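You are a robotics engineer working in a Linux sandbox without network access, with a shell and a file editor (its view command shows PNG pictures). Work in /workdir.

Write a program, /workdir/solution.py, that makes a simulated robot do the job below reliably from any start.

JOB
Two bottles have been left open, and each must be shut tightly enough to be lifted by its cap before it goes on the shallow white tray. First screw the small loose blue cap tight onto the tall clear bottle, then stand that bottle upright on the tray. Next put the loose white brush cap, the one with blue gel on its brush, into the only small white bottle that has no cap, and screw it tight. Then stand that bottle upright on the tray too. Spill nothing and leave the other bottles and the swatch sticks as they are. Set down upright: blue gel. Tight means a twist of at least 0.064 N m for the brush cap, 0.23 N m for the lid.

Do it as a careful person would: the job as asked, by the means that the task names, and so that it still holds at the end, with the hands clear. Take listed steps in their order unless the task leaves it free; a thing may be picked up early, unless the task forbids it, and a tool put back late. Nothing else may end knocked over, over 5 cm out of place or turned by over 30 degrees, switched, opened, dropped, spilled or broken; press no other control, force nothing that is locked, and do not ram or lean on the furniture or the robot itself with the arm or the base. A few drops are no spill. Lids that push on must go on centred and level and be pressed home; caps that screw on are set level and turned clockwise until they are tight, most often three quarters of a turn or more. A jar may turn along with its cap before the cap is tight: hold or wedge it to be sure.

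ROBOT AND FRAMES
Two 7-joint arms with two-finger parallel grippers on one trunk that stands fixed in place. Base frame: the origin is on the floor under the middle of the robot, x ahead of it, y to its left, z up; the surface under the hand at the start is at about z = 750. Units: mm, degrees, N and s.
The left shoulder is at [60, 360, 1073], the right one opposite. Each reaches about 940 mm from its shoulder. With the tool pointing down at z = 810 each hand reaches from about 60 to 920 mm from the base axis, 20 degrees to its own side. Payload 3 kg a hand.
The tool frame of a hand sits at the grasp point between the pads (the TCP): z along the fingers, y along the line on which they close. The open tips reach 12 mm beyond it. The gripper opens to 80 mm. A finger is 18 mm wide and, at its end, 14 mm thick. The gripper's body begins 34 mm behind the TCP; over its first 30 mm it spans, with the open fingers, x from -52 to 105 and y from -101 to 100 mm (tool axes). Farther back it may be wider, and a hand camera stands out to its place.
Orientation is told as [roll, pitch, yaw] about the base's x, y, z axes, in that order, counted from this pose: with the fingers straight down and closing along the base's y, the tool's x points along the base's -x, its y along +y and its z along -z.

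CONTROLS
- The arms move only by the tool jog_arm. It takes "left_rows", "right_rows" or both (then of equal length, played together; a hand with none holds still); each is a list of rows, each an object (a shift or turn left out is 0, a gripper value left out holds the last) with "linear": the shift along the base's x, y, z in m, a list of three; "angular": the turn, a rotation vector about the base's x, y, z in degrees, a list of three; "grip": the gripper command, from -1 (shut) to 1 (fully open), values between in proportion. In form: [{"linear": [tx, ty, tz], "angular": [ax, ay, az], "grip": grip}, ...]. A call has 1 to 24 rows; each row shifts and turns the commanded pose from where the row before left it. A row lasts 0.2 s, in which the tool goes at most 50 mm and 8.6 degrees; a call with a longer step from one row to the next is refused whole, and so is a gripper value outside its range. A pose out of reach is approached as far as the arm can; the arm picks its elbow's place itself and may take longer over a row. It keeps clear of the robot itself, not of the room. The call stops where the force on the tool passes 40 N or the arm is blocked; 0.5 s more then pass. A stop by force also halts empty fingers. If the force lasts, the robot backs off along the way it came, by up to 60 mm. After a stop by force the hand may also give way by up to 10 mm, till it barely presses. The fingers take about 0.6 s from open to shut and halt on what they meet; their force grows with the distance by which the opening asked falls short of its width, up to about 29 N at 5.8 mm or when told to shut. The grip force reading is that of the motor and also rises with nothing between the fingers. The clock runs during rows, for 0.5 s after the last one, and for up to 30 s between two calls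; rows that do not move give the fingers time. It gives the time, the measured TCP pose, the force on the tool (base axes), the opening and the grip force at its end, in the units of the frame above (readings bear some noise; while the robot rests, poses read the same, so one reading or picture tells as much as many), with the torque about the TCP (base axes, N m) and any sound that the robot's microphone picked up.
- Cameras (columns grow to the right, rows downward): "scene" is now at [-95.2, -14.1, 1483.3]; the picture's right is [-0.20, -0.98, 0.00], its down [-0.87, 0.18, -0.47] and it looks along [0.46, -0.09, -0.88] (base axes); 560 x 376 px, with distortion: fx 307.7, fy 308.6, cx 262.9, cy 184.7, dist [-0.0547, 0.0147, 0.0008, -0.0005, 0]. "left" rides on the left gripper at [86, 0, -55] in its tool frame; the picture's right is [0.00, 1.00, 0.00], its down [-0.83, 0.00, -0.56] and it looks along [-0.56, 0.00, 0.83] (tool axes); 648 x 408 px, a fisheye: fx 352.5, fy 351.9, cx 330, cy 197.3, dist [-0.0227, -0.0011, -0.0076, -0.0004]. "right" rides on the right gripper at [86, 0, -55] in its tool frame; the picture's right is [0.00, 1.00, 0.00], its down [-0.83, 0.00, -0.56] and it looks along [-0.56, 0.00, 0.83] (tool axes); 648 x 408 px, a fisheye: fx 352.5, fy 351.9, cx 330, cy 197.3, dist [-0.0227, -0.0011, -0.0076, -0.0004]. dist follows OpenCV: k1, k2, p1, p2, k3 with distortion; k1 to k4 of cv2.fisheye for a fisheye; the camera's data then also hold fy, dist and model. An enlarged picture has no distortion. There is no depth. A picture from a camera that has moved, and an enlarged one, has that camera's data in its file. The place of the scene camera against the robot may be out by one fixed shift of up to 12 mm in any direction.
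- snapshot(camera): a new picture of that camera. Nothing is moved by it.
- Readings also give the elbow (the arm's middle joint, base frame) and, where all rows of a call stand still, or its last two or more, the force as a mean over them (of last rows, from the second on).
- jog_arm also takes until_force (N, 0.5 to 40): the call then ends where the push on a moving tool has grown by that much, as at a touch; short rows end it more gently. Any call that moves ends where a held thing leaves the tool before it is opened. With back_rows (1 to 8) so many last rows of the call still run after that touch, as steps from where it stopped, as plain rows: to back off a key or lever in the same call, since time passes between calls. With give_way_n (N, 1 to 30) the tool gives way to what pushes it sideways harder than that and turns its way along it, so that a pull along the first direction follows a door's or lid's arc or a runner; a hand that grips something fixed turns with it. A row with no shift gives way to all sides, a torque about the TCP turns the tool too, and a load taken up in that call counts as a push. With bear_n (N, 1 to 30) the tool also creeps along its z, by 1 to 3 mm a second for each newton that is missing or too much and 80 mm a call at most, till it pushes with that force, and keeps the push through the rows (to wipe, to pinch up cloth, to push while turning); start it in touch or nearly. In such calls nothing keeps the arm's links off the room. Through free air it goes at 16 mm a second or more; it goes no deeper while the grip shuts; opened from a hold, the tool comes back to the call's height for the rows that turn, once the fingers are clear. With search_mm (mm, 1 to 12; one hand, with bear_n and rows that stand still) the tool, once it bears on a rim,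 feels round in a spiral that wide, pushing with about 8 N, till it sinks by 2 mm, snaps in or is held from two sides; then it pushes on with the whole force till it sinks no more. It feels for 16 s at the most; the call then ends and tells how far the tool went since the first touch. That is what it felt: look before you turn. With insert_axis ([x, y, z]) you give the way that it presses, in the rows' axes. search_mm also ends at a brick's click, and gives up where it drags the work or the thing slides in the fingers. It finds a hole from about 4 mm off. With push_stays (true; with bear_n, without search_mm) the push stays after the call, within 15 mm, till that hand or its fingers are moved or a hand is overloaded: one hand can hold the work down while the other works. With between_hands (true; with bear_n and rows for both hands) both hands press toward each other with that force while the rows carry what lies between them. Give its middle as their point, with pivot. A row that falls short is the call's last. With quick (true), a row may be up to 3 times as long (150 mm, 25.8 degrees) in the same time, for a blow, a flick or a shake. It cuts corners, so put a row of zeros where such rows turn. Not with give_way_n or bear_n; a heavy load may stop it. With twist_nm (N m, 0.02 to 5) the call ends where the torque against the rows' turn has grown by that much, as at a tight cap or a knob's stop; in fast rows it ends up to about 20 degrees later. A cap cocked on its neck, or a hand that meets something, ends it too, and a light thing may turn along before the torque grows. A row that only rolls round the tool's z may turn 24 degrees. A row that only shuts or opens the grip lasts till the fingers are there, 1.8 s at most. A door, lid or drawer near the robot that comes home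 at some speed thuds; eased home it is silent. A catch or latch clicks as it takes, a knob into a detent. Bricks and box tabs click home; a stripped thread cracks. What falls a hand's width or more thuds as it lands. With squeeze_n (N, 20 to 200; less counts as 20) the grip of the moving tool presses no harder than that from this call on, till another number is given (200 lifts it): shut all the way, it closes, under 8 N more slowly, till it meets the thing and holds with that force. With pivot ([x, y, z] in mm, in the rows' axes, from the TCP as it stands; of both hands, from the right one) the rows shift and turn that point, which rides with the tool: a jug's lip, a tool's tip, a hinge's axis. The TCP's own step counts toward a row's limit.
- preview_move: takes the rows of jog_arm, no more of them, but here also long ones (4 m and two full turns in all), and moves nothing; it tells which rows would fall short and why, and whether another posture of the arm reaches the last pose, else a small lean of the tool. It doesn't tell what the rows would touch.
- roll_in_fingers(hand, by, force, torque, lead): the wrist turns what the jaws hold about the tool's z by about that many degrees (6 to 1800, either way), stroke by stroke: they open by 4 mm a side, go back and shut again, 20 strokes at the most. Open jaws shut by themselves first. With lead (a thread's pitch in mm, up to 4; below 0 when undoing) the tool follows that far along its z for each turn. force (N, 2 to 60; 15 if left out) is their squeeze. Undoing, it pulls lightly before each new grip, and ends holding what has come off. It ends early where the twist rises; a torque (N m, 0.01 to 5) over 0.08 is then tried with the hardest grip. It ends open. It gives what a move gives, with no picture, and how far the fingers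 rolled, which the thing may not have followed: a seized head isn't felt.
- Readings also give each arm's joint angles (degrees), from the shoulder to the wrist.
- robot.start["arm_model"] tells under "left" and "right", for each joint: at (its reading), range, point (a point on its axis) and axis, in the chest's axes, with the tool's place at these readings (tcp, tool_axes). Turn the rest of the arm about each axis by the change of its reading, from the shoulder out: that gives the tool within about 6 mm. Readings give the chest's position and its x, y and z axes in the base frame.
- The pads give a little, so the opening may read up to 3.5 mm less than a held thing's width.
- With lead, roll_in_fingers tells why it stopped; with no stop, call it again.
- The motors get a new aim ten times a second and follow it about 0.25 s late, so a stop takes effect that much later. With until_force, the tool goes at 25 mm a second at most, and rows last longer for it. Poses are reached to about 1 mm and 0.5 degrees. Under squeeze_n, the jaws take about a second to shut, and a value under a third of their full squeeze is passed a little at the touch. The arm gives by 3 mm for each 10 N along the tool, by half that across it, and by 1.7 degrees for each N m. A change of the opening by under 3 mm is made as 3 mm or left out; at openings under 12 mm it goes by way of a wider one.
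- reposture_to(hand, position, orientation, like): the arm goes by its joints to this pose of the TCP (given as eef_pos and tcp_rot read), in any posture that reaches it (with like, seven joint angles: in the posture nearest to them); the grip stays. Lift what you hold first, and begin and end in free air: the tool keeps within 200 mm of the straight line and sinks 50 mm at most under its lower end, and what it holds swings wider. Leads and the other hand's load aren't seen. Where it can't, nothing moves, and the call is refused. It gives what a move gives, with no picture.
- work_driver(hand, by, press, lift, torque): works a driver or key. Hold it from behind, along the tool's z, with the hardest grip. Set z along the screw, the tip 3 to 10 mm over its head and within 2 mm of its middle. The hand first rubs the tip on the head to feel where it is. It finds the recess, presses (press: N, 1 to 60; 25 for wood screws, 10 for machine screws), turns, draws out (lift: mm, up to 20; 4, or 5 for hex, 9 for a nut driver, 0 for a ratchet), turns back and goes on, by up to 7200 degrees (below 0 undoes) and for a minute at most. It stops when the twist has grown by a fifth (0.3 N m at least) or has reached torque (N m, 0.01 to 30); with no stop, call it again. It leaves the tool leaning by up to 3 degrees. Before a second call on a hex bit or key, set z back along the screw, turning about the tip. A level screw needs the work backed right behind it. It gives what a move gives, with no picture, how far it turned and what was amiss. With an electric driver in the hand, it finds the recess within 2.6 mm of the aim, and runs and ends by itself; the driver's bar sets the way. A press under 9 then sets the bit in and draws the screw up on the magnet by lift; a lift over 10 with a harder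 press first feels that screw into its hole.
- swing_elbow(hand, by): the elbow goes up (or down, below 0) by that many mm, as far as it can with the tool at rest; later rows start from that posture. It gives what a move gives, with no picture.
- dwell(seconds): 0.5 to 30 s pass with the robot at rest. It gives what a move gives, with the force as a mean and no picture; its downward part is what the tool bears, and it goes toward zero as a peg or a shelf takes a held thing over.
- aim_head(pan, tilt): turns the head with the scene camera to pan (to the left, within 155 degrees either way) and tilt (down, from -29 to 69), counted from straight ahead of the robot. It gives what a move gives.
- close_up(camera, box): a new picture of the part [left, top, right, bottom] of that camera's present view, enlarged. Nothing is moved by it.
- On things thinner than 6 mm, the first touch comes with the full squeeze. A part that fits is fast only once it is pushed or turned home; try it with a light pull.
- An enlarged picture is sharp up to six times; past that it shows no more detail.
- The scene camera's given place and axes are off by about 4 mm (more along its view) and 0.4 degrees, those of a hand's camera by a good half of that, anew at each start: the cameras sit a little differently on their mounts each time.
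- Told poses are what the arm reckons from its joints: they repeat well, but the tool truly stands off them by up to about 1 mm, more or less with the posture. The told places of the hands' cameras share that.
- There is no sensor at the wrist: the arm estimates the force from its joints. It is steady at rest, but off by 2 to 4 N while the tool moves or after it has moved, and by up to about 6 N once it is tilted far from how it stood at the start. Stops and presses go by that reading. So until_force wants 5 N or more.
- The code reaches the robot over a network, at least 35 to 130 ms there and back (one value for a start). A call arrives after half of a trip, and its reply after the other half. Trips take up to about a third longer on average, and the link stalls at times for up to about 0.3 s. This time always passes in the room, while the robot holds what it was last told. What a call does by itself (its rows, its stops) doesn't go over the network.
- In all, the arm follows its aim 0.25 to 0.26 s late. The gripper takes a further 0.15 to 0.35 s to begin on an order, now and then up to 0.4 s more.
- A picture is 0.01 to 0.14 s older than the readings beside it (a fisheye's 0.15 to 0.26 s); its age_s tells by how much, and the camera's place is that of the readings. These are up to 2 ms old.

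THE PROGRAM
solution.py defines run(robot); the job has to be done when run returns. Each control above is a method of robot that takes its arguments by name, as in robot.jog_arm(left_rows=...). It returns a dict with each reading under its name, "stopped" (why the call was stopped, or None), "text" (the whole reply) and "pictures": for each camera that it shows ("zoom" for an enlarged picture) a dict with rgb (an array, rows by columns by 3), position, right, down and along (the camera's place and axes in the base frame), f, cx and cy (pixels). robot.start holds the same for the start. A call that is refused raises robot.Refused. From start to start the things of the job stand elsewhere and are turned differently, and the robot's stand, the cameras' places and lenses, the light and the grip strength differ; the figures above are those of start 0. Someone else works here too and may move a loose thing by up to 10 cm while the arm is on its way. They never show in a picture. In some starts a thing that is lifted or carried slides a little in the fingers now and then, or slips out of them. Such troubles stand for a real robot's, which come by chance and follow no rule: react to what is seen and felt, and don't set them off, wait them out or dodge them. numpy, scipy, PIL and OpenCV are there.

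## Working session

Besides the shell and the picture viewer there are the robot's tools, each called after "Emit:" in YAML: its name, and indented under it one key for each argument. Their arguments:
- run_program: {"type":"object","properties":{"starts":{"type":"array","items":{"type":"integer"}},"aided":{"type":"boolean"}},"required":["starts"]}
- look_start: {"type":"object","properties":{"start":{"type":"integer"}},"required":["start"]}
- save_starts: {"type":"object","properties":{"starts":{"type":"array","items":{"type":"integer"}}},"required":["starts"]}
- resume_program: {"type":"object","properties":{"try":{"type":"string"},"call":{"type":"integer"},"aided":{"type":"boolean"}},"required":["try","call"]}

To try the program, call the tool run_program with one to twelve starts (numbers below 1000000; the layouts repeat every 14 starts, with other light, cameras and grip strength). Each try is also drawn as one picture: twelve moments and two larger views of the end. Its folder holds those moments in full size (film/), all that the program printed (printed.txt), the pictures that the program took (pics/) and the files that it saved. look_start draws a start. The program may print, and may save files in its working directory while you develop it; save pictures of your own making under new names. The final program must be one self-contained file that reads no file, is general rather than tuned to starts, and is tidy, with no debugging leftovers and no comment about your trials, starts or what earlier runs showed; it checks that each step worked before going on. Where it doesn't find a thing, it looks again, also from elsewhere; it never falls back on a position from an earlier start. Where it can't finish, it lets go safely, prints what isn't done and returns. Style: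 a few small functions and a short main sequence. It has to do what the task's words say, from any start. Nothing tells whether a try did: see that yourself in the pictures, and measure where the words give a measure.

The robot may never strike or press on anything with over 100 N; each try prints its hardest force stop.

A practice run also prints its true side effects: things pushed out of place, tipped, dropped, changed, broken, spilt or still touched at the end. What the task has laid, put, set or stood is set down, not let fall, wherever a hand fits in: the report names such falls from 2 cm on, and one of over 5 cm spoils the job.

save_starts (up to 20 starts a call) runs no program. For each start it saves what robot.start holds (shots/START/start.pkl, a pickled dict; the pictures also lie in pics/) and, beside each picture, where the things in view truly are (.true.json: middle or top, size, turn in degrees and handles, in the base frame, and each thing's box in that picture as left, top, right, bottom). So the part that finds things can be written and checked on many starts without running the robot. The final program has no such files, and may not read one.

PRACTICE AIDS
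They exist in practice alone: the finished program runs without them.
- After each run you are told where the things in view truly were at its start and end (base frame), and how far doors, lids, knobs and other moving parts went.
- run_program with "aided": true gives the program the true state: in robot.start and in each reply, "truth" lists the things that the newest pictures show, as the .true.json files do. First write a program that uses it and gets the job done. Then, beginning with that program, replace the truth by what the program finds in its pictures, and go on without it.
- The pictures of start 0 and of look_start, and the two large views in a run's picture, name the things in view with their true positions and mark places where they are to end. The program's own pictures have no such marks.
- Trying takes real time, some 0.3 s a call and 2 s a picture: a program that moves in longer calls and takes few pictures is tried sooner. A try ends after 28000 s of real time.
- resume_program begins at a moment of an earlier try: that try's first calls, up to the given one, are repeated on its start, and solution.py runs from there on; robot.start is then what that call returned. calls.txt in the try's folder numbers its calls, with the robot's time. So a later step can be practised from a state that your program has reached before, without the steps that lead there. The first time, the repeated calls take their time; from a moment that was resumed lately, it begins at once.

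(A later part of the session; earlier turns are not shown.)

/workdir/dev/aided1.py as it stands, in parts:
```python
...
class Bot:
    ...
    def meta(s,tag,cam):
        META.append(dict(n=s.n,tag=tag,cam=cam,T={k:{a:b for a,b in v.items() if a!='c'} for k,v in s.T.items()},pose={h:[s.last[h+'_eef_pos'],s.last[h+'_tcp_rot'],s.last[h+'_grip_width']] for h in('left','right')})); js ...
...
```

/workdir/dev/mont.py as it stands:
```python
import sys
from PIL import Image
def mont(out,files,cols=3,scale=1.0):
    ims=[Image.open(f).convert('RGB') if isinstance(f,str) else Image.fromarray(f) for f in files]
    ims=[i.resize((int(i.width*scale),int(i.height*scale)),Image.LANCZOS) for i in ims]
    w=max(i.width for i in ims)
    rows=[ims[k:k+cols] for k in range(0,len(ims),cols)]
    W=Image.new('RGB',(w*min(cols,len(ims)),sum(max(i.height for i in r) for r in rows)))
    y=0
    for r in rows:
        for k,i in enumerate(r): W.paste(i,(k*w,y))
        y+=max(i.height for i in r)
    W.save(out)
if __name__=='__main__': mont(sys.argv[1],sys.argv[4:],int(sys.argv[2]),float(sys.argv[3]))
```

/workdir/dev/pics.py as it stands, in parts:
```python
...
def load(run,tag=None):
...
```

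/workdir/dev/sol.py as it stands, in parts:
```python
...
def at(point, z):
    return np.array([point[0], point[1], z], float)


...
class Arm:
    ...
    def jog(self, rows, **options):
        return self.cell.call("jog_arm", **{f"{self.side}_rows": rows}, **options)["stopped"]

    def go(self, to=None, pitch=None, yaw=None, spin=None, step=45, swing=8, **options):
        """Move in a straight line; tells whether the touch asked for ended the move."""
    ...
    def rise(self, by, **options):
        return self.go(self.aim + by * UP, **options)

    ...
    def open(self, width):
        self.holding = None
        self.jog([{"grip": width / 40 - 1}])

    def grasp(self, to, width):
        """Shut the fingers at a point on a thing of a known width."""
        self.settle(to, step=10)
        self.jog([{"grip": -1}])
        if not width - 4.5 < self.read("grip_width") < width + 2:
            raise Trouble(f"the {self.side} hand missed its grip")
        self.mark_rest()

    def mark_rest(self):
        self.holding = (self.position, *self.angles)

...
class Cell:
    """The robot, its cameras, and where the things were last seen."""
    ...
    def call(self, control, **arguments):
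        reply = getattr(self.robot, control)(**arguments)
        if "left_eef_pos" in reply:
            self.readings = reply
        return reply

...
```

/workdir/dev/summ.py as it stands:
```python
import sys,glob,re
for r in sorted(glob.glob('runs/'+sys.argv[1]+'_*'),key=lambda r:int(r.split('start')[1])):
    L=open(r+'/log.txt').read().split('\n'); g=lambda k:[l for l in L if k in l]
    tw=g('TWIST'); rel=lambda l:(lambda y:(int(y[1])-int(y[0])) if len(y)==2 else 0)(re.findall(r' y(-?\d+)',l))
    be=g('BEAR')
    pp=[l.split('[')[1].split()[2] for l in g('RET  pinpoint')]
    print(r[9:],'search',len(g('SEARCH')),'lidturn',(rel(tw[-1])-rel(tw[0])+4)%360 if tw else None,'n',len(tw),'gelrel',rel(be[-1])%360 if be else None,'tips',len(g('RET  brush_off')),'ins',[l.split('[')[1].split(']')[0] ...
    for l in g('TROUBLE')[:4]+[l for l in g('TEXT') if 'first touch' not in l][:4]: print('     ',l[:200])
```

```bash
cd /workdir; python3 dev/summ.py 035 | cut -c1-200; for s in 131 135; do echo == $s; grep -n "place_gel" runs/035_start$s/log.txt | cut -c1-190 | head -22; done
```

```text
start131 search 1 lidturn 271 n 71 gelrel 149 tips 18 ins ['837.2', '825.4', '825.4', '825.5', '825.3', '825.2', '818.6'] z 893.5 897.6 832. 830. 827.9 828. 827.8 828.1 828.2 827.2 827. 831.1 miss 0
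      496 618.7 TROUBLE place_gel_bottle the shut gel bottle does not stand on the tray
      537 669.0 TEXT jog_arm place_gel_bottle/pinpoint/sights ['heard: thud, thud']
start132 search 1 lidturn 270 n 69 gelrel 149 tips 5 ins ['835.2', '816.5'] z 893.6 897.8 832.6 830.8 828.6 828.9 828.5 828. 828.4 831.2 miss 0
start133 search 1 lidturn 270 n 69 gelrel 149 tips 8 ins ['833.4', '814.9'] z 894.1 898.2 833. 830.7 828.7 828.9 828.6 828.7 828.9 828.9 831.7 miss 0
      432 511.1 TROUBLE place_gel_bottle a thing slipped out of the fingers
      432 511.1 TEXT jog_arm place_gel_bottle ['stopped in row 1 (left hand): the held thing left the tool; the commanded pose is now the measured one']
start134 search 1 lidturn 267 n 67 gelrel 149 tips 6 ins ['834.6', '815.1'] z 893.9 897.4 832.3 830.2 828.4 828.2 828.1 828.4 828.5 831.2 miss 0
start135 search 1 lidturn 265 n 67 gelrel 149 tips 10 ins ['834.9', '822.4', '822.7', '815.6'] z 894.6 897.7 832.6 830.4 828.4 828.6 828.5 828.5 828.8 827.3 827.1 831.4 miss 0
      474 591.6 TROUBLE place_gel_bottle the shut gel bottle does not stand on the tray
start136 search 1 lidturn 270 n 69 gelrel 149 tips 7 ins ['835.2', '816.1'] z 894.3 898.5 833.2 831.1 829.4 829.3 829.2 828.9 829.4 832.4 miss 0
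start137 search 1 lidturn 271 n 68 gelrel 150 tips 5 ins ['834.0', '815.5'] z 893.5 897.4 832.3 830.3 828.4 828.4 828.1 828.3 828.3 831.2 miss 0
start138 search 1 lidturn 270 n 69 gelrel 150 tips 7 ins ['837.2', '819.8'] z 893.9 897.4 832.3 830.5 828.6 828.4 828.4 828. 828.6 829. 831.6 miss 0
      421 525.6 TROUBLE place_gel_bottle a thing slipped out of the fingers
      421 525.6 TEXT jog_arm place_gel_bottle ['stopped in row 3 (left hand): the held thing left the tool; the commanded pose is now the measured one']
start139 search 1 lidturn 271 n 70 gelrel 178 tips 5 ins ['834.0', '815.6'] z 894. 898.6 833.1 831. 829.4 829.3 829.1 828.9 829.1 831.9 miss 2
      271 319.9 TROUBLE pick_brush a thing slipped out of the fingers
      271 319.9 TEXT jog_arm pick_brush ['stopped in row 5 (left hand): the held thing left the tool; the commanded pose is now the measured one']
start140 search 1 lidturn 271 n 75 gelrel None tips 18 ins ['856.6', '832.8', '822.2', '821.9', '821.5'] z 893.4 897.4 miss 1
      365 370.7 TROUBLE insert_brush/lower_brush/brush_offset the brush stem is not over the gel bottle's neck
      367 378.4 TROUBLE clear_hands/put_back/travel the left arm does not reach [616. 263. 980.]
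      369 379.9 TROUBLE clear_hands/put_back/travel the left arm does not reach [616. 263. 980.]
      371 381.4 TROUBLE clear_hands/put_back/travel the left arm does not reach [616. 263. 980.]
start141 search 1 lidturn 270 n 69 gelrel 149 tips 6 ins ['836.4', '817.0'] z 893.8 898. 832.8 830.8 828.7 828.8 828.7 828.9 828.7 831.5 miss 0
start142 search 1 lidturn 269 n 70 gelrel 148 tips 5 ins ['834.4', '815.8'] z 893.9 897.7 832.4 830.8 828.4 828.7 828.6 828.5 828.8 831.3 miss 0
== 131
256:460 558.9 SEE  place_gel_bottle/find_tray/survey tray 0.88 [ 393.6 -168.   762.   169.4] | tray [394.0, -168.0, 756.0] y-11 t0
257:461 558.9 SEE  place_gel_bottle/find_tray/survey tray 0.55 [ 394.6 -168.3  762.   169.2] | tray [394.0, -168.0, 756.0] y-11 t0
258:469 574.5 SEE  place_gel_bottle/pinpoint/sights shut gel bottle 0.76 [655.4 264.5 828.1   0. ] | brush [656.0, 263.0, 793.0] y-91 t0
259:472 578.1 SEE  place_gel_bottle/pinpoint/sights shut gel bottle 0.76 [655.3 264.  828.1   0. ] | brush [656.0, 263.0, 793.0] y-91 t0
261:478 586.6 GRIP place_gel_bottle [655.2 264.7 819.7] 17.6 30.3
262:483 600.0 TOUCH place_gel_bottle True [446.8, -177.8, 836.5] [0.2, 1.8, 0.7] | brush [449.0, -179.0, 793.0] y-86 t1
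263:488 604.1 SEE  place_gel_bottle/pinpoint/sights shut gel bottle 0.74 [ 452.  -176.5  832.     0. ] | brush [449.0, -178.0, 792.0] y-86 t0
264:491 607.7 SEE  place_gel_bottle/pinpoint/sights shut gel bottle 0.74 [ 445.7 -174.5  832.     0. ] | brush [449.0, -178.0, 792.0] y-86 t0
266:496 618.7 TROUBLE place_gel_bottle the shut gel bottle does not stand on the tray
267:510 628.6 SEE  place_gel_bottle/find_tray/survey tray 0.81 [ 351.5 -218.   762.   141.2] | tray [352.0, -218.0, 756.0] y-39 t0
268:519 644.2 SEE  place_gel_bottle/pinpoint/sights shut gel bottle 0.76 [ 448.2 -177.2  827.2    0. ] | brush [449.0, -178.0, 792.0] y-86 t0
269:522 647.8 SEE  place_gel_bottle/pinpoint/sights shut gel bottle 0.76 [ 447.9 -177.3  827.2    0. ] | brush [449.0, -178.0, 792.0] y-86 t0
271:528 654.9 GRIP place_gel_bottle [ 447.6 -177.4  818.9] 17.4 30.3
272:531 662.1 TOUCH place_gel_bottle True [309.6, -184.7, 822.8] [1.6, 0.5, 1.8] | brush [311.0, -186.0, 796.0] y-86 t0
273:536 667.4 SEE  place_gel_bottle/pinpoint/sights shut gel bottle 0.76 [ 310.8 -183.9  832.     0. ] | brush [311.0, -185.0, 796.0] y-86 t0
274:537 669.0 TEXT jog_arm place_gel_bottle/pinpoint/sights ['heard: thud, thud']
275:539 671.1 SEE  place_gel_bottle/pinpoint/sights shut gel bottle 0.76 [ 309.6 -183.6  832.     0. ] | brush [311.0, -185.0, 796.0] y-86 t0
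277:547 680.4 SEE  place_gel_bottle/find_tray/survey tray 0.84 [ 322.1 -213.6  762.   135.5] | tray [323.0, -213.0, 756.0] y-45 t0
== 135
206:436 534.6 SEE  place_gel_bottle/find_tray/survey tray 0.77 [ 383.5 -212.   762.   100.1] | tray [387.0, -210.0, 756.0] y100 t0
207:445 549.8 SEE  place_gel_bottle/pinpoint/sights shut gel bottle 0.76 [703.8 162.5 828.5   0. ] | brush [704.0, 162.0, 793.0] y-89 t0
208:448 553.2 SEE  place_gel_bottle/pinpoint/sights shut gel bottle 0.76 [704.3 162.4 828.5   0. ] | brush [704.0, 162.0, 793.0] y-89 t0
210:456 561.7 GRIP place_gel_bottle [704.5 162.7 820.1] 17.7 24.9
211:461 574.5 TOUCH place_gel_bottle True [373.3, -158.7, 833.1] [-0.7, 0.4, 0.7] | brush [374.0, -158.0, 793.0] y-91 t1
212:466 579.0 SEE  place_gel_bottle/pinpoint/sights shut gel bottle 0.74 [ 376.8 -156.   832.     0. ] | brush [374.0, -157.0, 792.0] y-91 t0
213:469 582.4 SEE  place_gel_bottle/pinpoint/sights shut gel bottle 0.74 [ 370.9 -153.6  832.     0. ] | brush [374.0, -157.0, 792.0] y-91 t0
215:474 591.6 TROUBLE place_gel_bottle the shut gel bottle does not stand on the tray
216:488 601.0 SEE  place_gel_bottle/find_tray/survey tray 0.73 [ 376.5 -273.5  762.   101.9] | tray [380.0, -270.0, 756.0] y102 t0
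217:497 616.2 SEE  place_gel_bottle/pinpoint/sights shut gel bottle 0.76 [ 373.5 -156.5  827.3    0. ] | brush [374.0, -157.0, 792.0] y-91 t0
218:500 619.7 SEE  place_gel_bottle/pinpoint/sights shut gel bottle 0.76 [ 373.3 -156.2  827.3    0. ] | brush [374.0, -157.0, 792.0] y-91 t0
220:509 629.2 GRIP place_gel_bottle [ 373.  -156.6  818.9] 17.3 25.7
221:512 634.7 TOUCH place_gel_bottle True [365.2, -219.6, 822.9] [0.8, 0.3, 2.2] | brush [365.0, -220.0, 796.0] y-92 t0
222:517 639.3 SEE  place_gel_bottle/pinpoint/sights shut gel bottle 0.76 [ 365.4 -219.6  832.     0. ] | brush [365.0, -220.0, 796.0] y-92 t0
223:520 642.7 SEE  place_gel_bottle/pinpoint/sights shut gel bottle 0.76 [ 364.7 -219.1  832.     0. ] | brush [365.0, -220.0, 796.0] y-92 t0
225:528 653.6 SEE  place_gel_bottle/find_tray/survey tray 0.75 [ 376.4 -272.9  762.   102.1] | tray [380.0, -270.0, 756.0] y102 t0
```

```bash
cd /workdir; awk '/pick_brush/{f=1} f' runs/035_start140/log.txt | cut -c1-200 | head -40; cat dev/slides.py
```

```text
261 280.9 SEE  pick_brush/hover brush cap 0.70 [629.3 274.8 760.5  42.6] | brush [628.0, 276.0, 760.0] y-47 t91
265 285.6 GRIP pick_brush [615.8 262.9 768.3] 17.4 22.1
267 290.7 RET  pick_brush [35.1  0.  39.5] 
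274 302.7 SEE  insert_brush/brush_offset open gel bottle 0.44 [704.9 261.2 795.3   0. ] | gel [704.0, 261.0, 777.0] y-4 t0
274 302.7 SEE  insert_brush/brush_offset brush tip 0.36 [708.4 258.5 822.3   0. ] | brush [710.0, 257.0, 851.0] y28 t8
275 302.7 SEE  insert_brush/brush_offset open gel bottle 0.66 [705.1 260.3 796.8   0. ] | gel [704.0, 261.0, 777.0] y-4 t0
275 302.7 SEE  insert_brush/brush_offset brush tip 0.55 [706.7 261.3 816.9   0. ] | brush [710.0, 257.0, 851.0] y28 t8
275 302.7 RET  brush_offset [ 4.3 -2.  20.1] 
278 305.4 SEE  insert_brush/lower_brush/brush_offset open gel bottle 0.45 [704.9 261.2 795.2   0. ] | gel [704.0, 261.0, 777.0] y-4 t0
278 305.4 SEE  insert_brush/lower_brush/brush_offset brush tip 0.35 [708.4 258.5 817.2   0. ] | brush [710.0, 257.0, 846.0] y28 t8
279 305.4 SEE  insert_brush/lower_brush/brush_offset open gel bottle 0.65 [705.3 260.4 797.3   0. ] | gel [704.0, 261.0, 777.0] y-4 t0
279 305.4 SEE  insert_brush/lower_brush/brush_offset brush tip 0.54 [706.7 261.5 812.4   0. ] | brush [710.0, 257.0, 846.0] y28 t8
279 305.4 RET  brush_offset [ 4.2 -2.  15.1] 
281 307.3 SEE  insert_brush/lower_brush/brush_offset open gel bottle 0.47 [705.  261.1 795.3   0. ] | gel [704.0, 261.0, 777.0] y-4 t0
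281 307.3 SEE  insert_brush/lower_brush/brush_offset brush tip 0.33 [704.6 261.  817.6   0. ] | brush [706.0, 259.0, 846.0] y28 t8
282 307.3 SEE  insert_brush/lower_brush/brush_offset open gel bottle 0.65 [705.2 260.3 797.    0. ] | gel [704.0, 261.0, 777.0] y-4 t0
282 307.3 SEE  insert_brush/lower_brush/brush_offset brush tip 0.54 [702.7 264.  812.3   0. ] | brush [706.0, 259.0, 846.0] y28 t8
282 307.3 RET  brush_offset [ 0.3  0.6 15.3] 
290 313.7 SEE  insert_brush/lower_brush/brush_offset open gel bottle 0.46 [704.9 261.2 795.3   0. ] | gel [704.0, 261.0, 777.0] y-4 t0
290 313.7 SEE  insert_brush/lower_brush/brush_offset brush tip 0.32 [704.8 260.1 816.7   0. ] | brush [706.0, 258.0, 845.0] y28 t8
291 313.7 SEE  insert_brush/lower_brush/brush_offset open gel bottle 0.65 [705.3 260.4 797.3   0. ] | gel [704.0, 261.0, 777.0] y-4 t0
291 313.7 SEE  insert_brush/lower_brush/brush_offset brush tip 0.55 [703.5 263.4 811.4   0. ] | brush [706.0, 259.0, 845.0] y28 t8
291 313.7 RET  brush_offset [ 1.  -0.1 14. ] 
294 316.4 SEE  insert_brush/lower_brush/brush_offset open gel bottle 0.47 [704.9 261.2 795.3   0. ] | gel [704.0, 261.0, 777.0] y-4 t0
294 316.4 SEE  insert_brush/lower_brush/brush_offset brush tip 0.33 [703.6 260.  816.6   0. ] | brush [705.0, 258.0, 845.0] y28 t8
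295 316.4 SEE  insert_brush/lower_brush/brush_offset open gel bottle 0.63 [705.2 260.3 797.3   0. ] | gel [704.0, 261.0, 777.0] y-4 t0
295 316.4 SEE  insert_brush/lower_brush/brush_offset brush tip 0.54 [702.  262.8 811.5   0. ] | brush [705.0, 258.0, 845.0] y28 t8
295 316.4 RET  brush_offset [-0.6 -0.5 14.2] 
303 322.9 SEE  insert_brush/lower_brush/brush_offset open gel bottle 0.47 [705.  261.1 795.2   0. ] | gel [704.0, 261.0, 777.0] y-4 t0
303 322.9 SEE  insert_brush/lower_brush/brush_offset brush tip 0.34 [703.7 261.  816.7   0. ] | brush [705.0, 259.0, 845.0] y28 t8
304 322.9 SEE  insert_brush/lower_brush/brush_offset open gel bottle 0.64 [705.4 260.5 796.9   0. ] | gel [704.0, 261.0, 777.0] y-4 t0
304 322.9 SEE  insert_brush/lower_brush/brush_offset brush tip 0.54 [702.1 264.  811.1   0. ] | brush [705.0, 259.0, 845.0] y28 t8
304 322.9 RET  brush_offset [-0.7  0.5 14.2] 
305 325.6 TOUCH insert_brush/lower_brush True [696.8, 269.1, 856.6] [-2.3, 1.1, 3.8] | brush [706.0, 259.0, 838.0] y28 t8
313 330.8 SEE  insert_brush/lower_brush/brush_offset open gel bottle 0.47 [704.9 261.2 795.3   0. ] | gel [704.0, 261.0, 777.0] y-4 t0
313 330.8 SEE  insert_brush/lower_brush/brush_offset brush tip 0.31 [704.5 261.3 815.8   0. ] | brush [706.0, 259.0, 845.0] y28 t8
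314 330.8 SEE  insert_brush/lower_brush/brush_offset open gel bottle 0.65 [705.3 260.4 797.1   0. ] | gel [704.0, 261.0, 777.0] y-4 t0
314 330.8 SEE  insert_brush/lower_brush/brush_offset brush tip 0.54 [703.2 263.7 811.    0. ] | brush [706.0, 259.0, 845.0] y28 t8
314 330.8 RET  brush_offset [ 0.2  0.7 13.8] 
316 332.7 SEE  insert_brush/lower_brush/brush_offset open gel bottle 0.46 [705.  261.1 795.2   0. ] | gel [704.0, 261.0, 777.0] y-4 t0
import sys,glob,re
for r in sorted(sum([glob.glob('runs/'+a+'_*') for a in sys.argv[1:]],[]),key=lambda r:int(r.split('start')[1])):
    L=open(r+'/log.txt').read().split('\n'); out=[]
    z=lambda l:float(re.split('[ ,]+',l.split('[')[1].split(']')[0].strip())[2])
    g=None
    for l in L:
        if 'GRIP' in l: g=z(l)
        if 'TOUCH' in l and 'place_' in l: out.append('%s %.1f t%s'%(l.split('place_')[1][:3],z(l)-g,l.split(' t')[-1]))
        if 'SEE' in l and 'brush tip' in l and not any('tip' in o for o in out): out.append('tip t'+l.split(' t')[-1])
        if 'RET  tip_offset' in l and not any('off' in o for o in out): out.append('off '+l.split('tip_offset')[1])
        if 'TOUCH' in l and 'seat_lid' in l: out.append('lid %.1f t%s'%(z(l)-float(l.split('lid [')[1].split(']')[0].split(',')[2]),l.split(' t')[-1]))
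    print(r[5:],' | '.join(out))
```

```bash
cd /workdir; python3 dev/slides.py 019 020 021 035 | sed 's/| off.*\] *|/|/' | cut -c1-150; grep -h "GRIP pick_brush" runs/035_*/log.txt | awk '{print $NF}' | tr '\n' ' '; grep -n "TOUCH\|MISS\|TROUBLE\|RET" runs/035_start140/log.txt | awk '/TOUCH insert/{f=1} f' | cut -c1-170 | head -24
```

```text
019_start100 lid 6.4 t0 | cle 3.8 t0 | tip t1 | gel 2.6 t0
019_start101 lid 6.3 t0 | cle 3.9 t0 | tip t2 | gel 2.6 t1
019_start102 lid 6.6 t0 | cle 3.8 t0 | tip t1 | gel 2.5 t0
019_start103 lid 6.9 t0 | cle 4.0 t0 | tip t1 | gel 2.8 t0
019_start104 lid 6.7 t0 | cle 4.0 t0 | tip t2 | gel 2.5 t0
019_start105 lid 6.2 t0 | cle 3.9 t0 | tip t2 | gel 2.8 t0
020_start106 lid 6.4 t0 | cle 4.1 t0 | tip t1 | gel 2.8 t0
020_start107 lid 5.7 t0 | cle 3.9 t0 | tip t4 | gel 2.6 t0
021_start107 lid 6.3 t0 | cle 4.2 t0 | tip t1 | gel 2.8 t0
020_start108 lid 6.4 t0 | cle 4.3 t0 | tip t2 | gel 2.8 t0
020_start109 lid 6.5 t1 | cle 4.2 t0 | tip t1 | gel 2.6 t0
020_start110 lid 6.4 t0 | cle 3.8 t1 | tip t1 | gel 2.8 t0
020_start111 lid 6.5 t0 | cle 4.1 t1 | tip t1 | gel 2.8 t0
020_start112 lid 6.0 t0 | cle 4.2 t0 | tip t1 | gel 2.8 t0
020_start113 lid 5.7 t0 | cle 4.3 t0 | tip t1 | gel 2.6 t2
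021_start114 lid 6.4 t0 | cle 4.0 t0 | tip t1 | gel 2.7 t0
021_start115 lid 7.9 t0 | cle 3.9 t0 | tip t0 | gel 2.9 t0
021_start116 lid 8.7 t0 | cle 4.1 t0 | tip t2 | gel 3.0 t0
021_start117 lid 6.5 t0 | cle 4.0 t0 | tip t4 | gel 2.6 t0
021_start118 lid 8.3 t0 | cle 4.0 t0 | tip t2 | gel 2.5 t0
021_start119 lid 6.3 t0 | cle 4.2 t0 | tip t1 | gel 2.6 t0
021_start120 lid 6.9 t0 | cle 4.4 t0 | tip t2 | gel 2.6 t0
021_start121 lid 6.8 t0 | cle 4.1 t0 | tip t2 | gel 2.6 t0
021_start122 lid 6.3 t0 | cle 3.9 t0 | tip t2 | gel 2.5 t0
021_start123 lid 6.3 t0 | cle 4.1 t0 | tip t1 | gel 3.1 t0
021_start124 lid 5.9 t0 | cle 3.9 t0 | tip t3 | gel 2.9 t0
035_start131 lid 7.1 t0 | cle 4.3 t0 | tip t1 | gel 16.8 t1 | gel 3.9 t0
035_start132 lid 6.5 t0 | cle 4.0 t0 | tip t1 | gel 2.6 t0
035_start133 lid 5.5 t0 | cle 4.0 t1 | tip t1 | gel 2.9 t0
035_start134 lid 6.5 t0 | cle 3.9 t0 | tip t1 | gel 2.6 t0
035_start135 lid 6.1 t0 | cle 4.1 t3 | tip t1 | gel 13.0 t1 | gel 4.0 t0
035_start136 lid 6.3 t0 | cle 3.9 t0 | tip t1 | gel 2.7 t0
035_start137 lid 6.2 t0 | cle 4.0 t0 | tip t1 | gel 2.6 t0
035_start138 lid 6.6 t0 | cle 3.7 t0 | tip t1 | gel 2.6 t0
035_start139 lid 6.6 t0 | cle 4.2 t0 | tip t1 | gel 2.7 t1
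035_start140 lid 6.9 t0 | cle 4.2 t1 | tip t8
035_start141 lid 6.2 t0 | cle 4.0 t1 | tip t1 | gel 3.0 t0
035_start142 lid 6.4 t0 | cle 4.2 t0 | tip t1 | gel 3.0 t0
30.4 30.8 36.0 33.4 25.1 35.1 24.0 42.1 27.9 29.0 22.1 41.2 21.6 162:305 325.6 TOUCH insert_brush/lower_brush True [696.8, 269.1, 856.6] [-2.3, 1.1, 3.8] | brush [706.0, 259.0, 838.0] y28 t8
167:314 330.8 RET  brush_offset [ 0.2  0.7 13.8] 
172:317 332.7 RET  brush_offset [ 1.2 -0.2 13.8] 
173:318 336.6 TOUCH insert_brush/lower_brush False [698.7, 268.1, 832.8] [-2.4, 0.9, 3.6] | brush [707.0, 258.0, 814.0] y28 t8
178:321 337.4 RET  brush_offset [ 1.4 -1.5  6.8] 
183:324 339.3 RET  brush_offset [ 1.  -0.6  6.8] 
188:329 342.7 RET  brush_offset [ 0.3 -0.3  6.8] 
189:330 345.6 TOUCH insert_brush/lower_brush True [696.8, 269.9, 822.2] [-3.0, 0.6, 3.3] | brush [706.0, 260.0, 804.0] y28 t9
194:339 350.8 RET  brush_offset [1.2 0.1 6.8] 
195:340 353.7 TOUCH insert_brush/lower_brush True [695.9, 270.7, 821.9] [-2.9, 1.2, 2.6] | brush [704.0, 262.0, 804.0] y28 t11
200:344 355.2 RET  brush_offset [ 0.9 -0.8  6.9] 
205:347 357.1 RET  brush_offset [ 0.2 -0.   6.9] 
210:350 359.0 RET  brush_offset [ 0.9 -0.7  7.3] 
215:353 360.9 RET  brush_offset [ 1.2 -0.5  7.9] 
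220:356 362.9 RET  brush_offset [ 1.  -0.6  6.5] 
221:357 365.8 TOUCH insert_brush/lower_brush True [690.2, 276.9, 821.5] [-2.1, 1.6, 3.3] | brush [698.0, 268.0, 803.0] y28 t14
226:361 367.3 RET  brush_offset [ 2.  -1.2  6.4] 
227:365 370.7 MISS insert_brush/lower_brush/brush_offset open gel bottle 0.09 [703.7 262.5 796.7   0. ] | gel [693.0, 273.0, 778.0] y-6 t0
229:365 370.7 TROUBLE insert_brush/lower_brush/brush_offset the brush stem is not over the gel bottle's neck
230:367 378.4 TROUBLE clear_hands/put_back/travel the left arm does not reach [616. 263. 980.]
231:369 379.9 TROUBLE clear_hands/put_back/travel the left arm does not reach [616. 263. 980.]
232:371 381.4 TROUBLE clear_hands/put_back/travel the left arm does not reach [616. 263. 980.]
233:373 382.9 TROUBLE clear_hands/put_back/travel the left arm does not reach [616. 263. 980.]
234:375 384.4 TROUBLE clear_hands/put_back/travel the left arm does not reach [616. 263. 980.]
```

```bash
cd /workdir; python3 - <<'E'
import json,glob,sys
sys.path.insert(0,'dev')
from mont import mont
for s in (140,):
    M=json.load(open(f'runs/035_start{s}/meta.json')); P=sorted(p for p in glob.glob(f'runs/035_start{s}/pics/*.png') if '/000_' not in p)
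    print(len(M),len(P))
    f=[p for m,p in zip(M,P) if m['n'] in (274,275,328,329,330,331,332,333,364,365)]
    print(f)
    mont('v/b140.png',f[:2]+f[2:4]+f[-1:],3,0.8)
E
```

```text
94 94
['runs/035_start140/pics/309_zoom.png', 'runs/035_start140/pics/310_zoom.png', 'runs/035_start140/pics/366_zoom.png', 'runs/035_start140/pics/367_zoom.png', 'runs/035_start140/pics/404_zoom.png']
```

View /workdir/v/b140.png

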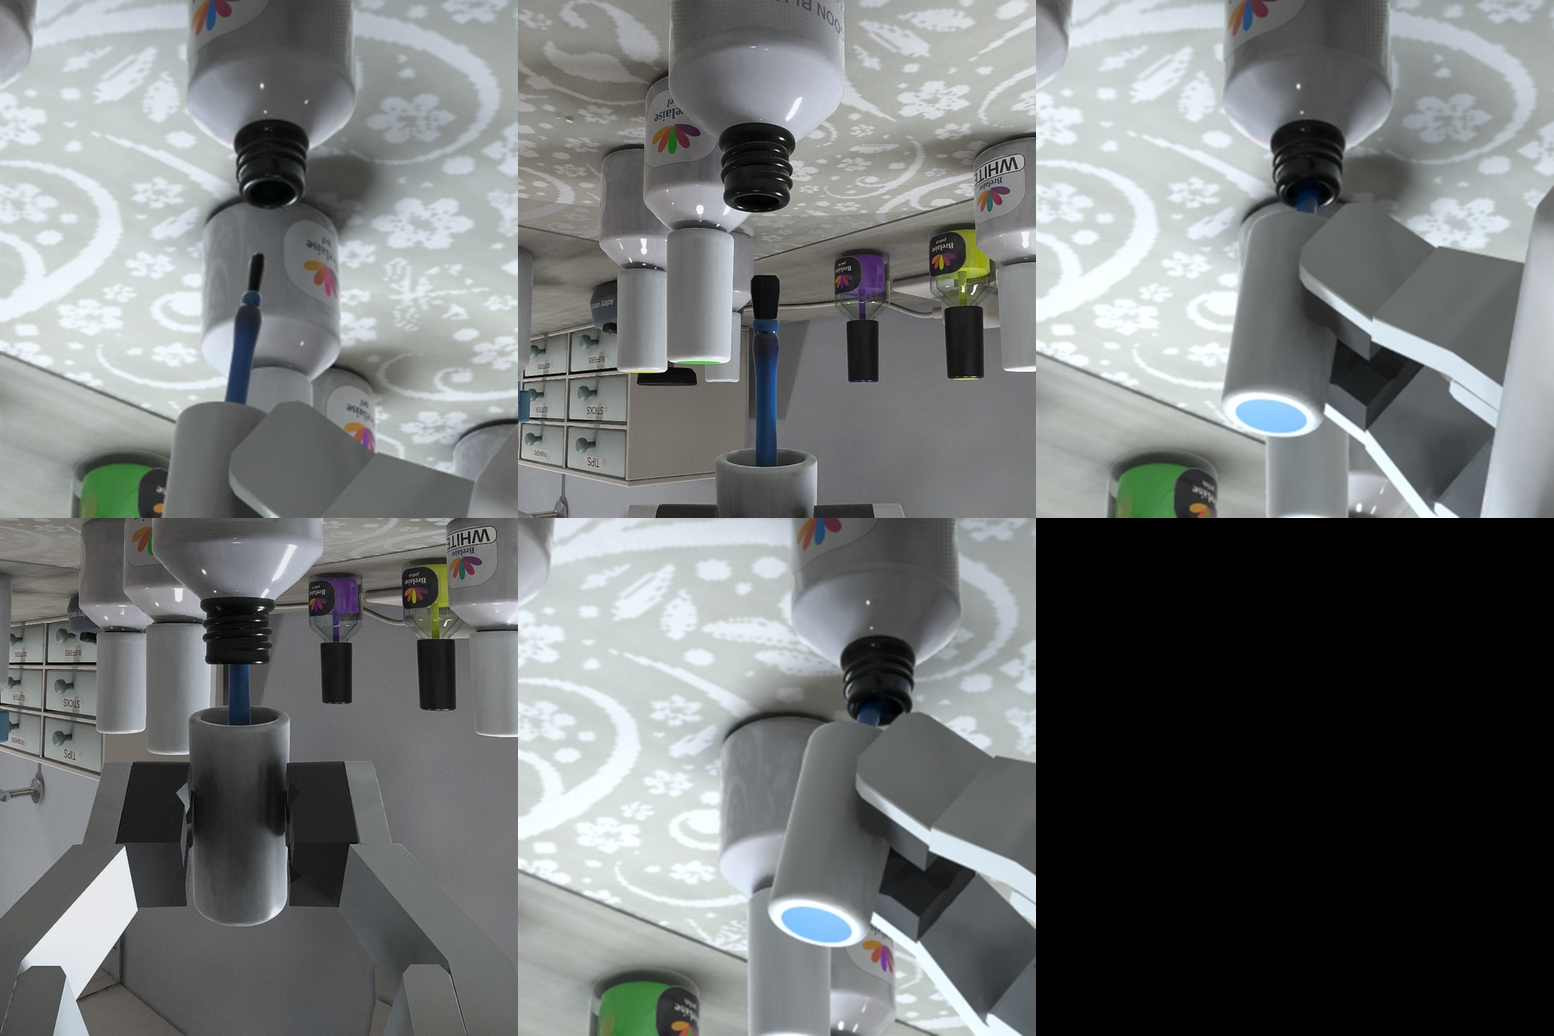

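```bash
cd /workdir; cat dev/res.py; ls dev; cat > solution.py <<'E'
import numpy as np
def run(robot):
    s=robot.start
    print(s['text'])
    print(s.get('arm_model',{}).get('left',{}))
E
```

```text
"""res.py TRY first last [extra.py]: build solution.py that runs STEPS[first:last] with the try's calibration"""
import sys,re
t,a,b=sys.argv[1:4]; extra=open(sys.argv[4]).read() if len(sys.argv)>4 else ''
l=[l for l in open('runs/'+t+'/log.txt') if 'RET  calibrate' in l][-1]; A=re.findall(r'array\((\[.*?\])\)',l)
open('solution.py','w').write(open('dev/sol.py').read()+open('dev/hooks.py').read()+f'''
STEPS[:] = STEPS[{a}:{b}]
_init = Cell.__init__
def _i(self, robot):
    _init(self, robot); self.shifts['left'] += {A[0]}; self.shifts['scene'] += {A[1]}
    self.places[RING.name] = np.array({A[2]}); self.places[SHUT.name] = np.r_[at({A[2]}, SHUT_Z), 0]
Cell.__init__ = _i
'''+extra)
aided1.py
base0.py
dbg.py
ed.py
hooks.py
ins.py
ins2.py
lg.sh
m1.png
mont.py
moved.py
pics.py
res.py
see.py
show.py
slides.py
slips.py
sol.py
sol_020.py
summ.py
t1.py
t2.py
t3.py
t4.py
t5.py
t6.py
t7.py
x_drop.py
x_drop2.py
x_drop3.py
x_flip.py
x_rel.py
```

Emit:
resume_program:
  try: "035_start140"
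  call: 367

```text
start 140: the program ran to its end; ended at 378 s after 0 calls; force stops 0; side effects: gel blue/cap is still touched; picture: runs/036_start140/film.png
truly, at the start (base frame, mm): cleanser refill bottle middle [369.0, 104.0, 824.0], turned 104.0 degrees; white swatch tray middle [385.0, -39.0, 756.0], turned 3.0 degrees; blue gel bottle middle [704.0, 261.0, 777.0], turned -4.0 degrees; lint-free wipe middle [589.0, -91.0, 750.0], its own corners [[561.0, -56.0, 750.0], [555.0, -118.0, 751.0], [617.0, -126.0, 750.0], [623.0, -64.0, 751.0]], 100% lying open; drill switch middle [585.0, -209.0, 773.0], slid to 0.0 (shut 0.0, open 7.0); lint-free wipe middle [606.0, -16.0, 750.0], its own corners [[572.0, 13.0, 750.0], [578.0, -49.0, 750.0], [640.0, -45.0, 750.0], [634.0, 17.0, 750.0]], 100% lying open; nail drill middle [585.0, -220.0, 760.0], turned -90.0 degrees; lid middle [400.0, 180.0, 758.0], turned -90.0 degrees; cleanser dispenser lid middle [732.0, -25.0, 850.0], turned to 0.0 degrees (shut 0.0, open 125.0); purple swatch stick middle [626.0, 65.0, 753.0], turned -178.0 degrees; brush cap middle [628.0, 276.0, 760.0], turned -47.0 degrees; glass brush dish middle [655.0, -165.0, 768.0], turned -90.0 degrees; remover dispenser lid middle [742.0, -125.0, 850.0], turned to 0.0 degrees (shut 0.0, open 125.0); orange swatch stick middle [632.0, 97.0, 753.0], turned 178.0 degrees; green swatch stick middle [631.0, 237.0, 753.0], turned -177.0 degrees; pink swatch stick middle [628.0, 128.0, 753.0], turned -179.0 degrees
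truly, at the end (base frame, mm): cleanser refill bottle middle [339.0, -45.0, 828.0], turned 110.0 degrees; white swatch tray middle [385.0, -39.0, 756.0], turned 3.0 degrees; blue gel bottle middle [690.0, 275.0, 777.0], turned -9.0 degrees; brush cap middle [635.0, 279.0, 966.0], turned -38.0 degrees; brush cap middle [731.0, 204.0, 793.0], turned -117.0 degrees; green swatch stick middle [630.0, 237.0, 753.0], turned -177.0 degrees; pink swatch stick middle [628.0, 128.0, 753.0], turned -179.0 degrees; brush cap middle [775.0, 325.0, 793.0], turned -102.0 degrees; brush cap middle [744.0, 151.0, 793.0], turned -50.0 degrees; orange swatch stick middle [632.0, 97.0, 753.0], turned 178.0 degrees; purple swatch stick middle [626.0, 65.0, 753.0], turned -178.0 degrees; green gel bottle middle [731.0, 204.0, 777.0], turned -117.0 degrees; flowered work mat middle [708.0, 270.0, 751.0], turned -90.0 degrees; blue swatch stick middle [686.0, 342.0, 753.0], turned -119.0 degrees; cleanser dispenser lid middle [732.0, -25.0, 850.0], turned to 0.0 degrees (shut 0.0, open 125.0); pink gel bottle middle [775.0, 325.0, 777.0], turned -102.0 degrees
truly, parts that move: drill switch slides from 0 (shut) to 7 (open) mm: 0 at the start, 0 to 0 on the way, 0 at the end; cleanser dispenser lid turns from 0 (shut) to 125 (open) degrees: 0 at the start, 0 to 0 on the way, 0 at the end; remover dispenser lid turns from 0 (shut) to 125 (open) degrees: 0 at the start, 0 to 0 on the way, 0 at the end; ninety-nine second button slides from 0 (shut) to 2 (open) mm: -0 at the start, -0 to -0 on the way, -0 at the end; sixty second button slides from 0 (shut) to 2 (open) mm: -0 at the start, -0 to -0 on the way, -0 at the end; thirty second button slides from 0 (shut) to 2 (open) mm: -0 at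 the start, -0 to -0 on the way, -0 at the end; drill bit turns from 0 (shut) to 360 (open) degrees: -0 at the start, -0 to -0 on the way, -0 at the end
clock: 378.4
left_eef_pos: [622.2, 264.1, 980.2]
left_tcp_rot: [-0.1, 32.4, -129.8]
left_ft_force: [-0.6, 0.4, 3.4]
left_moment: [-0.2, -0.01, -0.12]
left_grip_width: 16.5
left_grasp_force: 22.3
left_joint angles: [-33.8, 10.7, 50.3, 127.2, -56.7, 46.6, -73.9]
left_elbow: [187.0, 369.0, 1374.0]
left hand out of reach, approached as far as the arm can: row 16 (row 16: the arm would meet the other arm; short by 5.0 mm and 8.0 degrees)
right_eef_pos: [556.9, 126.8, 979.0]
right_tcp_rot: [0.1, -19.9, 41.8]
right_ft_force: [-1.6, 0.7, 3.3]
right_moment: [-0.07, -0.12, 0.11]
right_grip_width: 74.4
right_grasp_force: 0.0
right_joint angles: [46.6, 22.7, -2.3, 108.1, 0.0, 29.3, 2.8]
right_elbow: [198.1, -218.0, 1333.2]
left joints allow a turn about the tool's z of: [140.0, 0.0]
chest position: [0.2, 0.1, 1073.0]
chest axes: [[1.0, 0.0, 0.0], [0.0, 1.0, 0.0], [0.0, 0.0, 1.0]]
head pan, tilt: [-0.1, 54.9]
{'at': [1.37, -29.86, -0.62, 144.21, -0.33, 65.67, 0.96], 'range': [[-164.0, 164.0], [-99.0, 99.0], [-164.0, 164.0], [6.0, 174.0], [-164.0, 164.0], [-33.0, 179.0], [-209.0, 119.0]], 'point': [[60.0, 360.0, 0.0], [60.0, 360.0, 0.0], [-97.3, 363.8, 274.0], [-25.8, 362.9, 315.1], [358.0, 356.9, 231.9], [358.0, 356.9, 231.9], [446.0, 355.4, 124.9]], 'axis': [[0.0, 0.0, -1.0], [0.024, 0.9997, 0.0], [0.4978, -0.0119, -0.8672], [0.0146, 0.9999, -0.0054], [-0.9109, 0.0155, 0.4123], [0.017, 0.9999, -0.0002], [0.0004, 0.0001, 1.0]], 'slides': [False, False, False, False, False, False, False], 'tcp': [445.9, 355.4, 24.9], 'tool_axes': [[-1.0, 0.0002, 0.0004], [0.0002, 1.0, -0.0001], [-0.0004, -0.0001, -1.0]]}
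```

```bash
cd /workdir; cat dev/x_drop.py; grep -n "GRIP place_\|RET  pinpoint" runs/035_start132/log.txt | cut -c1-120; grep -h "TROUBLE.*slipped" runs/0{19,20,21,35}_*/log.txt -B2 | cut -c1-140 | grep -v "^--" | grep "GRIP\|TROUBLE"
```

```text
def run(robot):
    cell = Cell(robot); left = cell.left; rng = np.random.default_rng(1); home = left.position; left.mark_rest()
    def true(): return [t for t in cell.call('snapshot', camera='left')['truth'] if t['name'] == 'blue gel bottle']
    for k in range(24):
        n = 1 + k % 8
        left.go(at(left.aim, home[2] + 21), step=8); left.go(at(home, left.aim[2]), yaw=0, step=15)
        left.holding = None
        left.jog([{'linear': [-0.015, 0, 0], 'grip': -1 if i < n - 1 else 0.8} for i in range(n + 2)])
        left.aim = left.position; left.rise(50); t = true()
        print(k, n, [(x['centre'], x['yaw'], x['tilt']) for x in t])
        if not t or t[0]['tilt'] > 30: break
        left.open(40); left.go(at(t[0]['centre'], left.aim[2])); left.grasp(at(t[0]['centre'], 820), 18.5)
105:208 224.2 RET  pinpoint [282.3  76.4 893.6   0. ] 
106:213 230.3 GRIP place_clear_bottle [282.3  76.8 896.6] 26.6 30.8
110:224 245.9 RET  pinpoint [ 274.9 -105.8  897.8    0. ] 
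152:312 358.4 RET  pinpoint [602.9 261.6 832.6   0. ] 
158:326 382.6 RET  pinpoint [603.3 261.5 830.8   0. ] 
164:342 408.2 RET  pinpoint [603.  261.3 828.6   0. ] 
169:354 426.9 RET  pinpoint [602.8 260.3 828.9   0. ] 
174:367 445.4 RET  pinpoint [603.6 260.5 828.5   0. ] 
179:379 463.9 RET  pinpoint [608.3 260.7 828.    0. ] 
183:399 489.3 RET  pinpoint [608.4 260.6 828.4   0. ] 
184:407 498.7 GRIP place_gel_bottle [608.3 260.8 820.1] 17.5 31.4
188:420 519.4 RET  pinpoint [ 367.3 -138.1  831.2    0. ] 
205 229.1 GRIP place_clear_bottle [358.3 -26.9 896.9] 27.0 23.3
207 233.0 TROUBLE place_clear_bottle a thing slipped out of the fingers
308 370.4 GRIP pick_brush [565.2 213.3 768.2] 17.5 22.9
309 372.1 TROUBLE pick_brush a thing slipped out of the fingers
401 478.5 GRIP place_gel_bottle [619.8 267.9 820.7] 17.4 30.8
402 479.9 TROUBLE place_gel_bottle a thing slipped out of the fingers
401 517.9 GRIP place_gel_bottle [605.9 203.8 820.8] 17.5 34.5
402 519.2 TROUBLE place_gel_bottle a thing slipped out of the fingers
78 93.4 GRIP put_lid_on/pick_lid [401.7 179.9 764.3] 26.9 37.8
79 94.7 TROUBLE put_lid_on/pick_lid a thing slipped out of the fingers
461 596.1 GRIP place_gel_bottle [726.2 253.2 820.3] 17.5 37.4
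463 598.8 TROUBLE place_gel_bottle a thing slipped out of the fingers
386 486.3 GRIP place_gel_bottle [656.4 206.6 820.7] 17.6 43.3
387 487.6 TROUBLE place_gel_bottle a thing slipped out of the fingers
430 509.5 GRIP place_gel_bottle [608.  210.7 821. ] 17.6 36.0
432 511.1 TROUBLE place_gel_bottle a thing slipped out of the fingers
420 524.2 GRIP place_gel_bottle [658.3 257.4 820.3] 17.4 41.9
421 525.6 TROUBLE place_gel_bottle a thing slipped out of the fingers
270 318.4 GRIP pick_brush [616.  211.7 769.2] 17.7 27.9
271 319.9 TROUBLE pick_brush a thing slipped out of the fingers
```

```bash
cd /workdir; cat > dev/x_drop4.py <<'E'

def run(robot):
    cell = Cell(robot); left = cell.left; home = left.position; left.mark_rest()
    gel = home[2] < 850
    name, width, way = ('blue gel bottle', 18.5, [-0.015, 0, 0]) if gel else ('cleanser refill bottle', 28, [0.004, 0.009, 0])
    def true(): return [t for t in cell.call('snapshot', camera='left')['truth'] if t['name'] == name]
    out = []
    for k in range(32):
        n = 1 + k % 8
        left.go(at(left.aim, home[2] + 35), step=8); left.go(at(home, left.aim[2]), yaw=0 if k < 16 else -70, step=15)
        left.holding = None
        left.jog([{'linear': way, 'grip': -1 if i < n - 1 else 0.8} for i in range(n + 2)])
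        left.aim = left.position; left.rise(50); t = true()
        out.append(t[0]['tilt'] if t else None)
        if not t or t[0]['tilt'] > 30: break
        left.open(width + 20); left.go(at(t[0]['centre'], left.aim[2])); left.grasp(at(t[0]['centre'], home[2]), width)
    print(name, out)
E
cat dev/sol.py dev/x_drop4.py > solution.py
```

```text
(no output)
```

Emit:
resume_program:
  try: "035_start132"
  call: 407
  aided: true

```text
start 132: the program crashed; ended at 504 s after 6 calls; force stops 0; side effects: gel blue/cap is still touched; picture: runs/037_start132/film.png
truly, at the start (base frame, mm): cleanser refill bottle middle [283.0, 75.0, 824.0], turned -85.0 degrees; white swatch tray middle [317.0, -119.0, 756.0], turned -19.0 degrees; blue gel bottle middle [604.0, 261.0, 777.0], turned -4.0 degrees; cleanser dispenser lid middle [632.0, -25.0, 850.0], turned to 0.0 degrees (shut 0.0, open 125.0); remover dispenser lid middle [642.0, -125.0, 850.0], turned to 0.0 degrees (shut 0.0, open 125.0); brush cap middle [528.0, 276.0, 760.0], turned -47.0 degrees; lint-free wipe middle [489.0, -91.0, 750.0], its own corners [[461.0, -56.0, 750.0], [455.0, -118.0, 751.0], [517.0, -126.0, 750.0], [523.0, -64.0, 751.0]], 100% lying open; lint-free wipe middle [506.0, -16.0, 750.0], its own corners [[472.0, 13.0, 750.0], [478.0, -48.0, 750.0], [540.0, -45.0, 750.0], [534.0, 17.0, 750.0]], 100% lying open; brush cap middle [675.0, 326.0, 793.0], turned -102.0 degrees; brush cap middle [631.0, 204.0, 793.0], turned -117.0 degrees; purple swatch stick middle [526.0, 65.0, 753.0], turned -178.0 degrees; blue swatch stick middle [586.0, 342.0, 753.0], turned -119.0 degrees; green swatch stick middle [531.0, 237.0, 753.0], turned -177.0 degrees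; drill switch middle [485.0, -209.0, 773.0], slid to 0.0 (shut 0.0, open 7.0); cleanser dispenser middle [636.0, -25.0, 800.0], turned -90.0 degrees; orange swatch stick middle [532.0, 97.0, 753.0], turned 178.0 degrees
truly, at the end (base frame, mm): cleanser refill bottle middle [275.0, -107.0, 828.0], turned -85.0 degrees; white swatch tray middle [317.0, -119.0, 756.0], turned -19.0 degrees; blue gel bottle middle [609.0, 260.0, 813.0], turned -7.0 degrees; brush cap middle [609.0, 260.0, 829.0], turned -157.0 degrees; brush cap middle [631.0, 204.0, 793.0], turned -117.0 degrees; brush cap middle [675.0, 326.0, 793.0], turned -102.0 degrees; flowered work mat middle [608.0, 270.0, 751.0], turned -90.0 degrees; green gel bottle middle [631.0, 204.0, 777.0], turned -117.0 degrees; brush cap middle [644.0, 151.0, 793.0], turned -50.0 degrees; pink gel bottle middle [675.0, 326.0, 777.0], turned -102.0 degrees; blue swatch stick middle [586.0, 342.0, 753.0], turned -119.0 degrees; green swatch stick middle [531.0, 237.0, 753.0], turned -177.0 degrees; brush cap middle [738.0, 250.0, 793.0], turned -74.0 degrees; yellow gel bottle middle [644.0, 151.0, 777.0], turned -50.0 degrees; white gel bottle middle [738.0, 250.0, 777.0], turned -74.0 degrees; brush cap middle [728.0, 390.0, 793.0], turned -100.0 degrees
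truly, parts that move: cleanser dispenser lid turns from 0 (shut) to 125 (open) degrees: 0 at the start, 0 to 0 on the way, 0 at the end; remover dispenser lid turns from 0 (shut) to 125 (open) degrees: 0 at the start, 0 to 0 on the way, 0 at the end; drill switch slides from 0 (shut) to 7 (open) mm: 0 at the start, 0 to 0 on the way, 0 at the end; ninety-nine second button slides from 0 (shut) to 2 (open) mm: -0 at the start, -0 to -0 on the way, -0 at the end; sixty second button slides from 0 (shut) to 2 (open) mm: -0 at the start, -0 to -0 on the way, -0 at the end; thirty second button slides from 0 (shut) to 2 (open) mm: -0 at the start, -0 to -0 on the way, -0 at the end; drill bit turns from 0 (shut) to 360 (open) degrees: -0 at the start, -0 to -0 on the way, -0 at the end
Traceback (most recent call last):
  File "solution.py", line 774, in run
    left.go(at(left.aim, home[2] + 35), step=8); left.go(at(home, left.aim[2]), yaw=0 if k < 16 else -70, step=15)
                                                 ~~~~~~~^^^^^^^^^^^^^^^^^^^^^^^^^^^^^^^^^^^^^^^^^^^^^^^^^^^^^^^^^^
  File "solution.py", line 239, in go
    raise Trouble(f"the {self.side} arm does not reach {to.round()}")
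<run_path>.Trouble: the left arm does not reach [608. 261. 855.]
```

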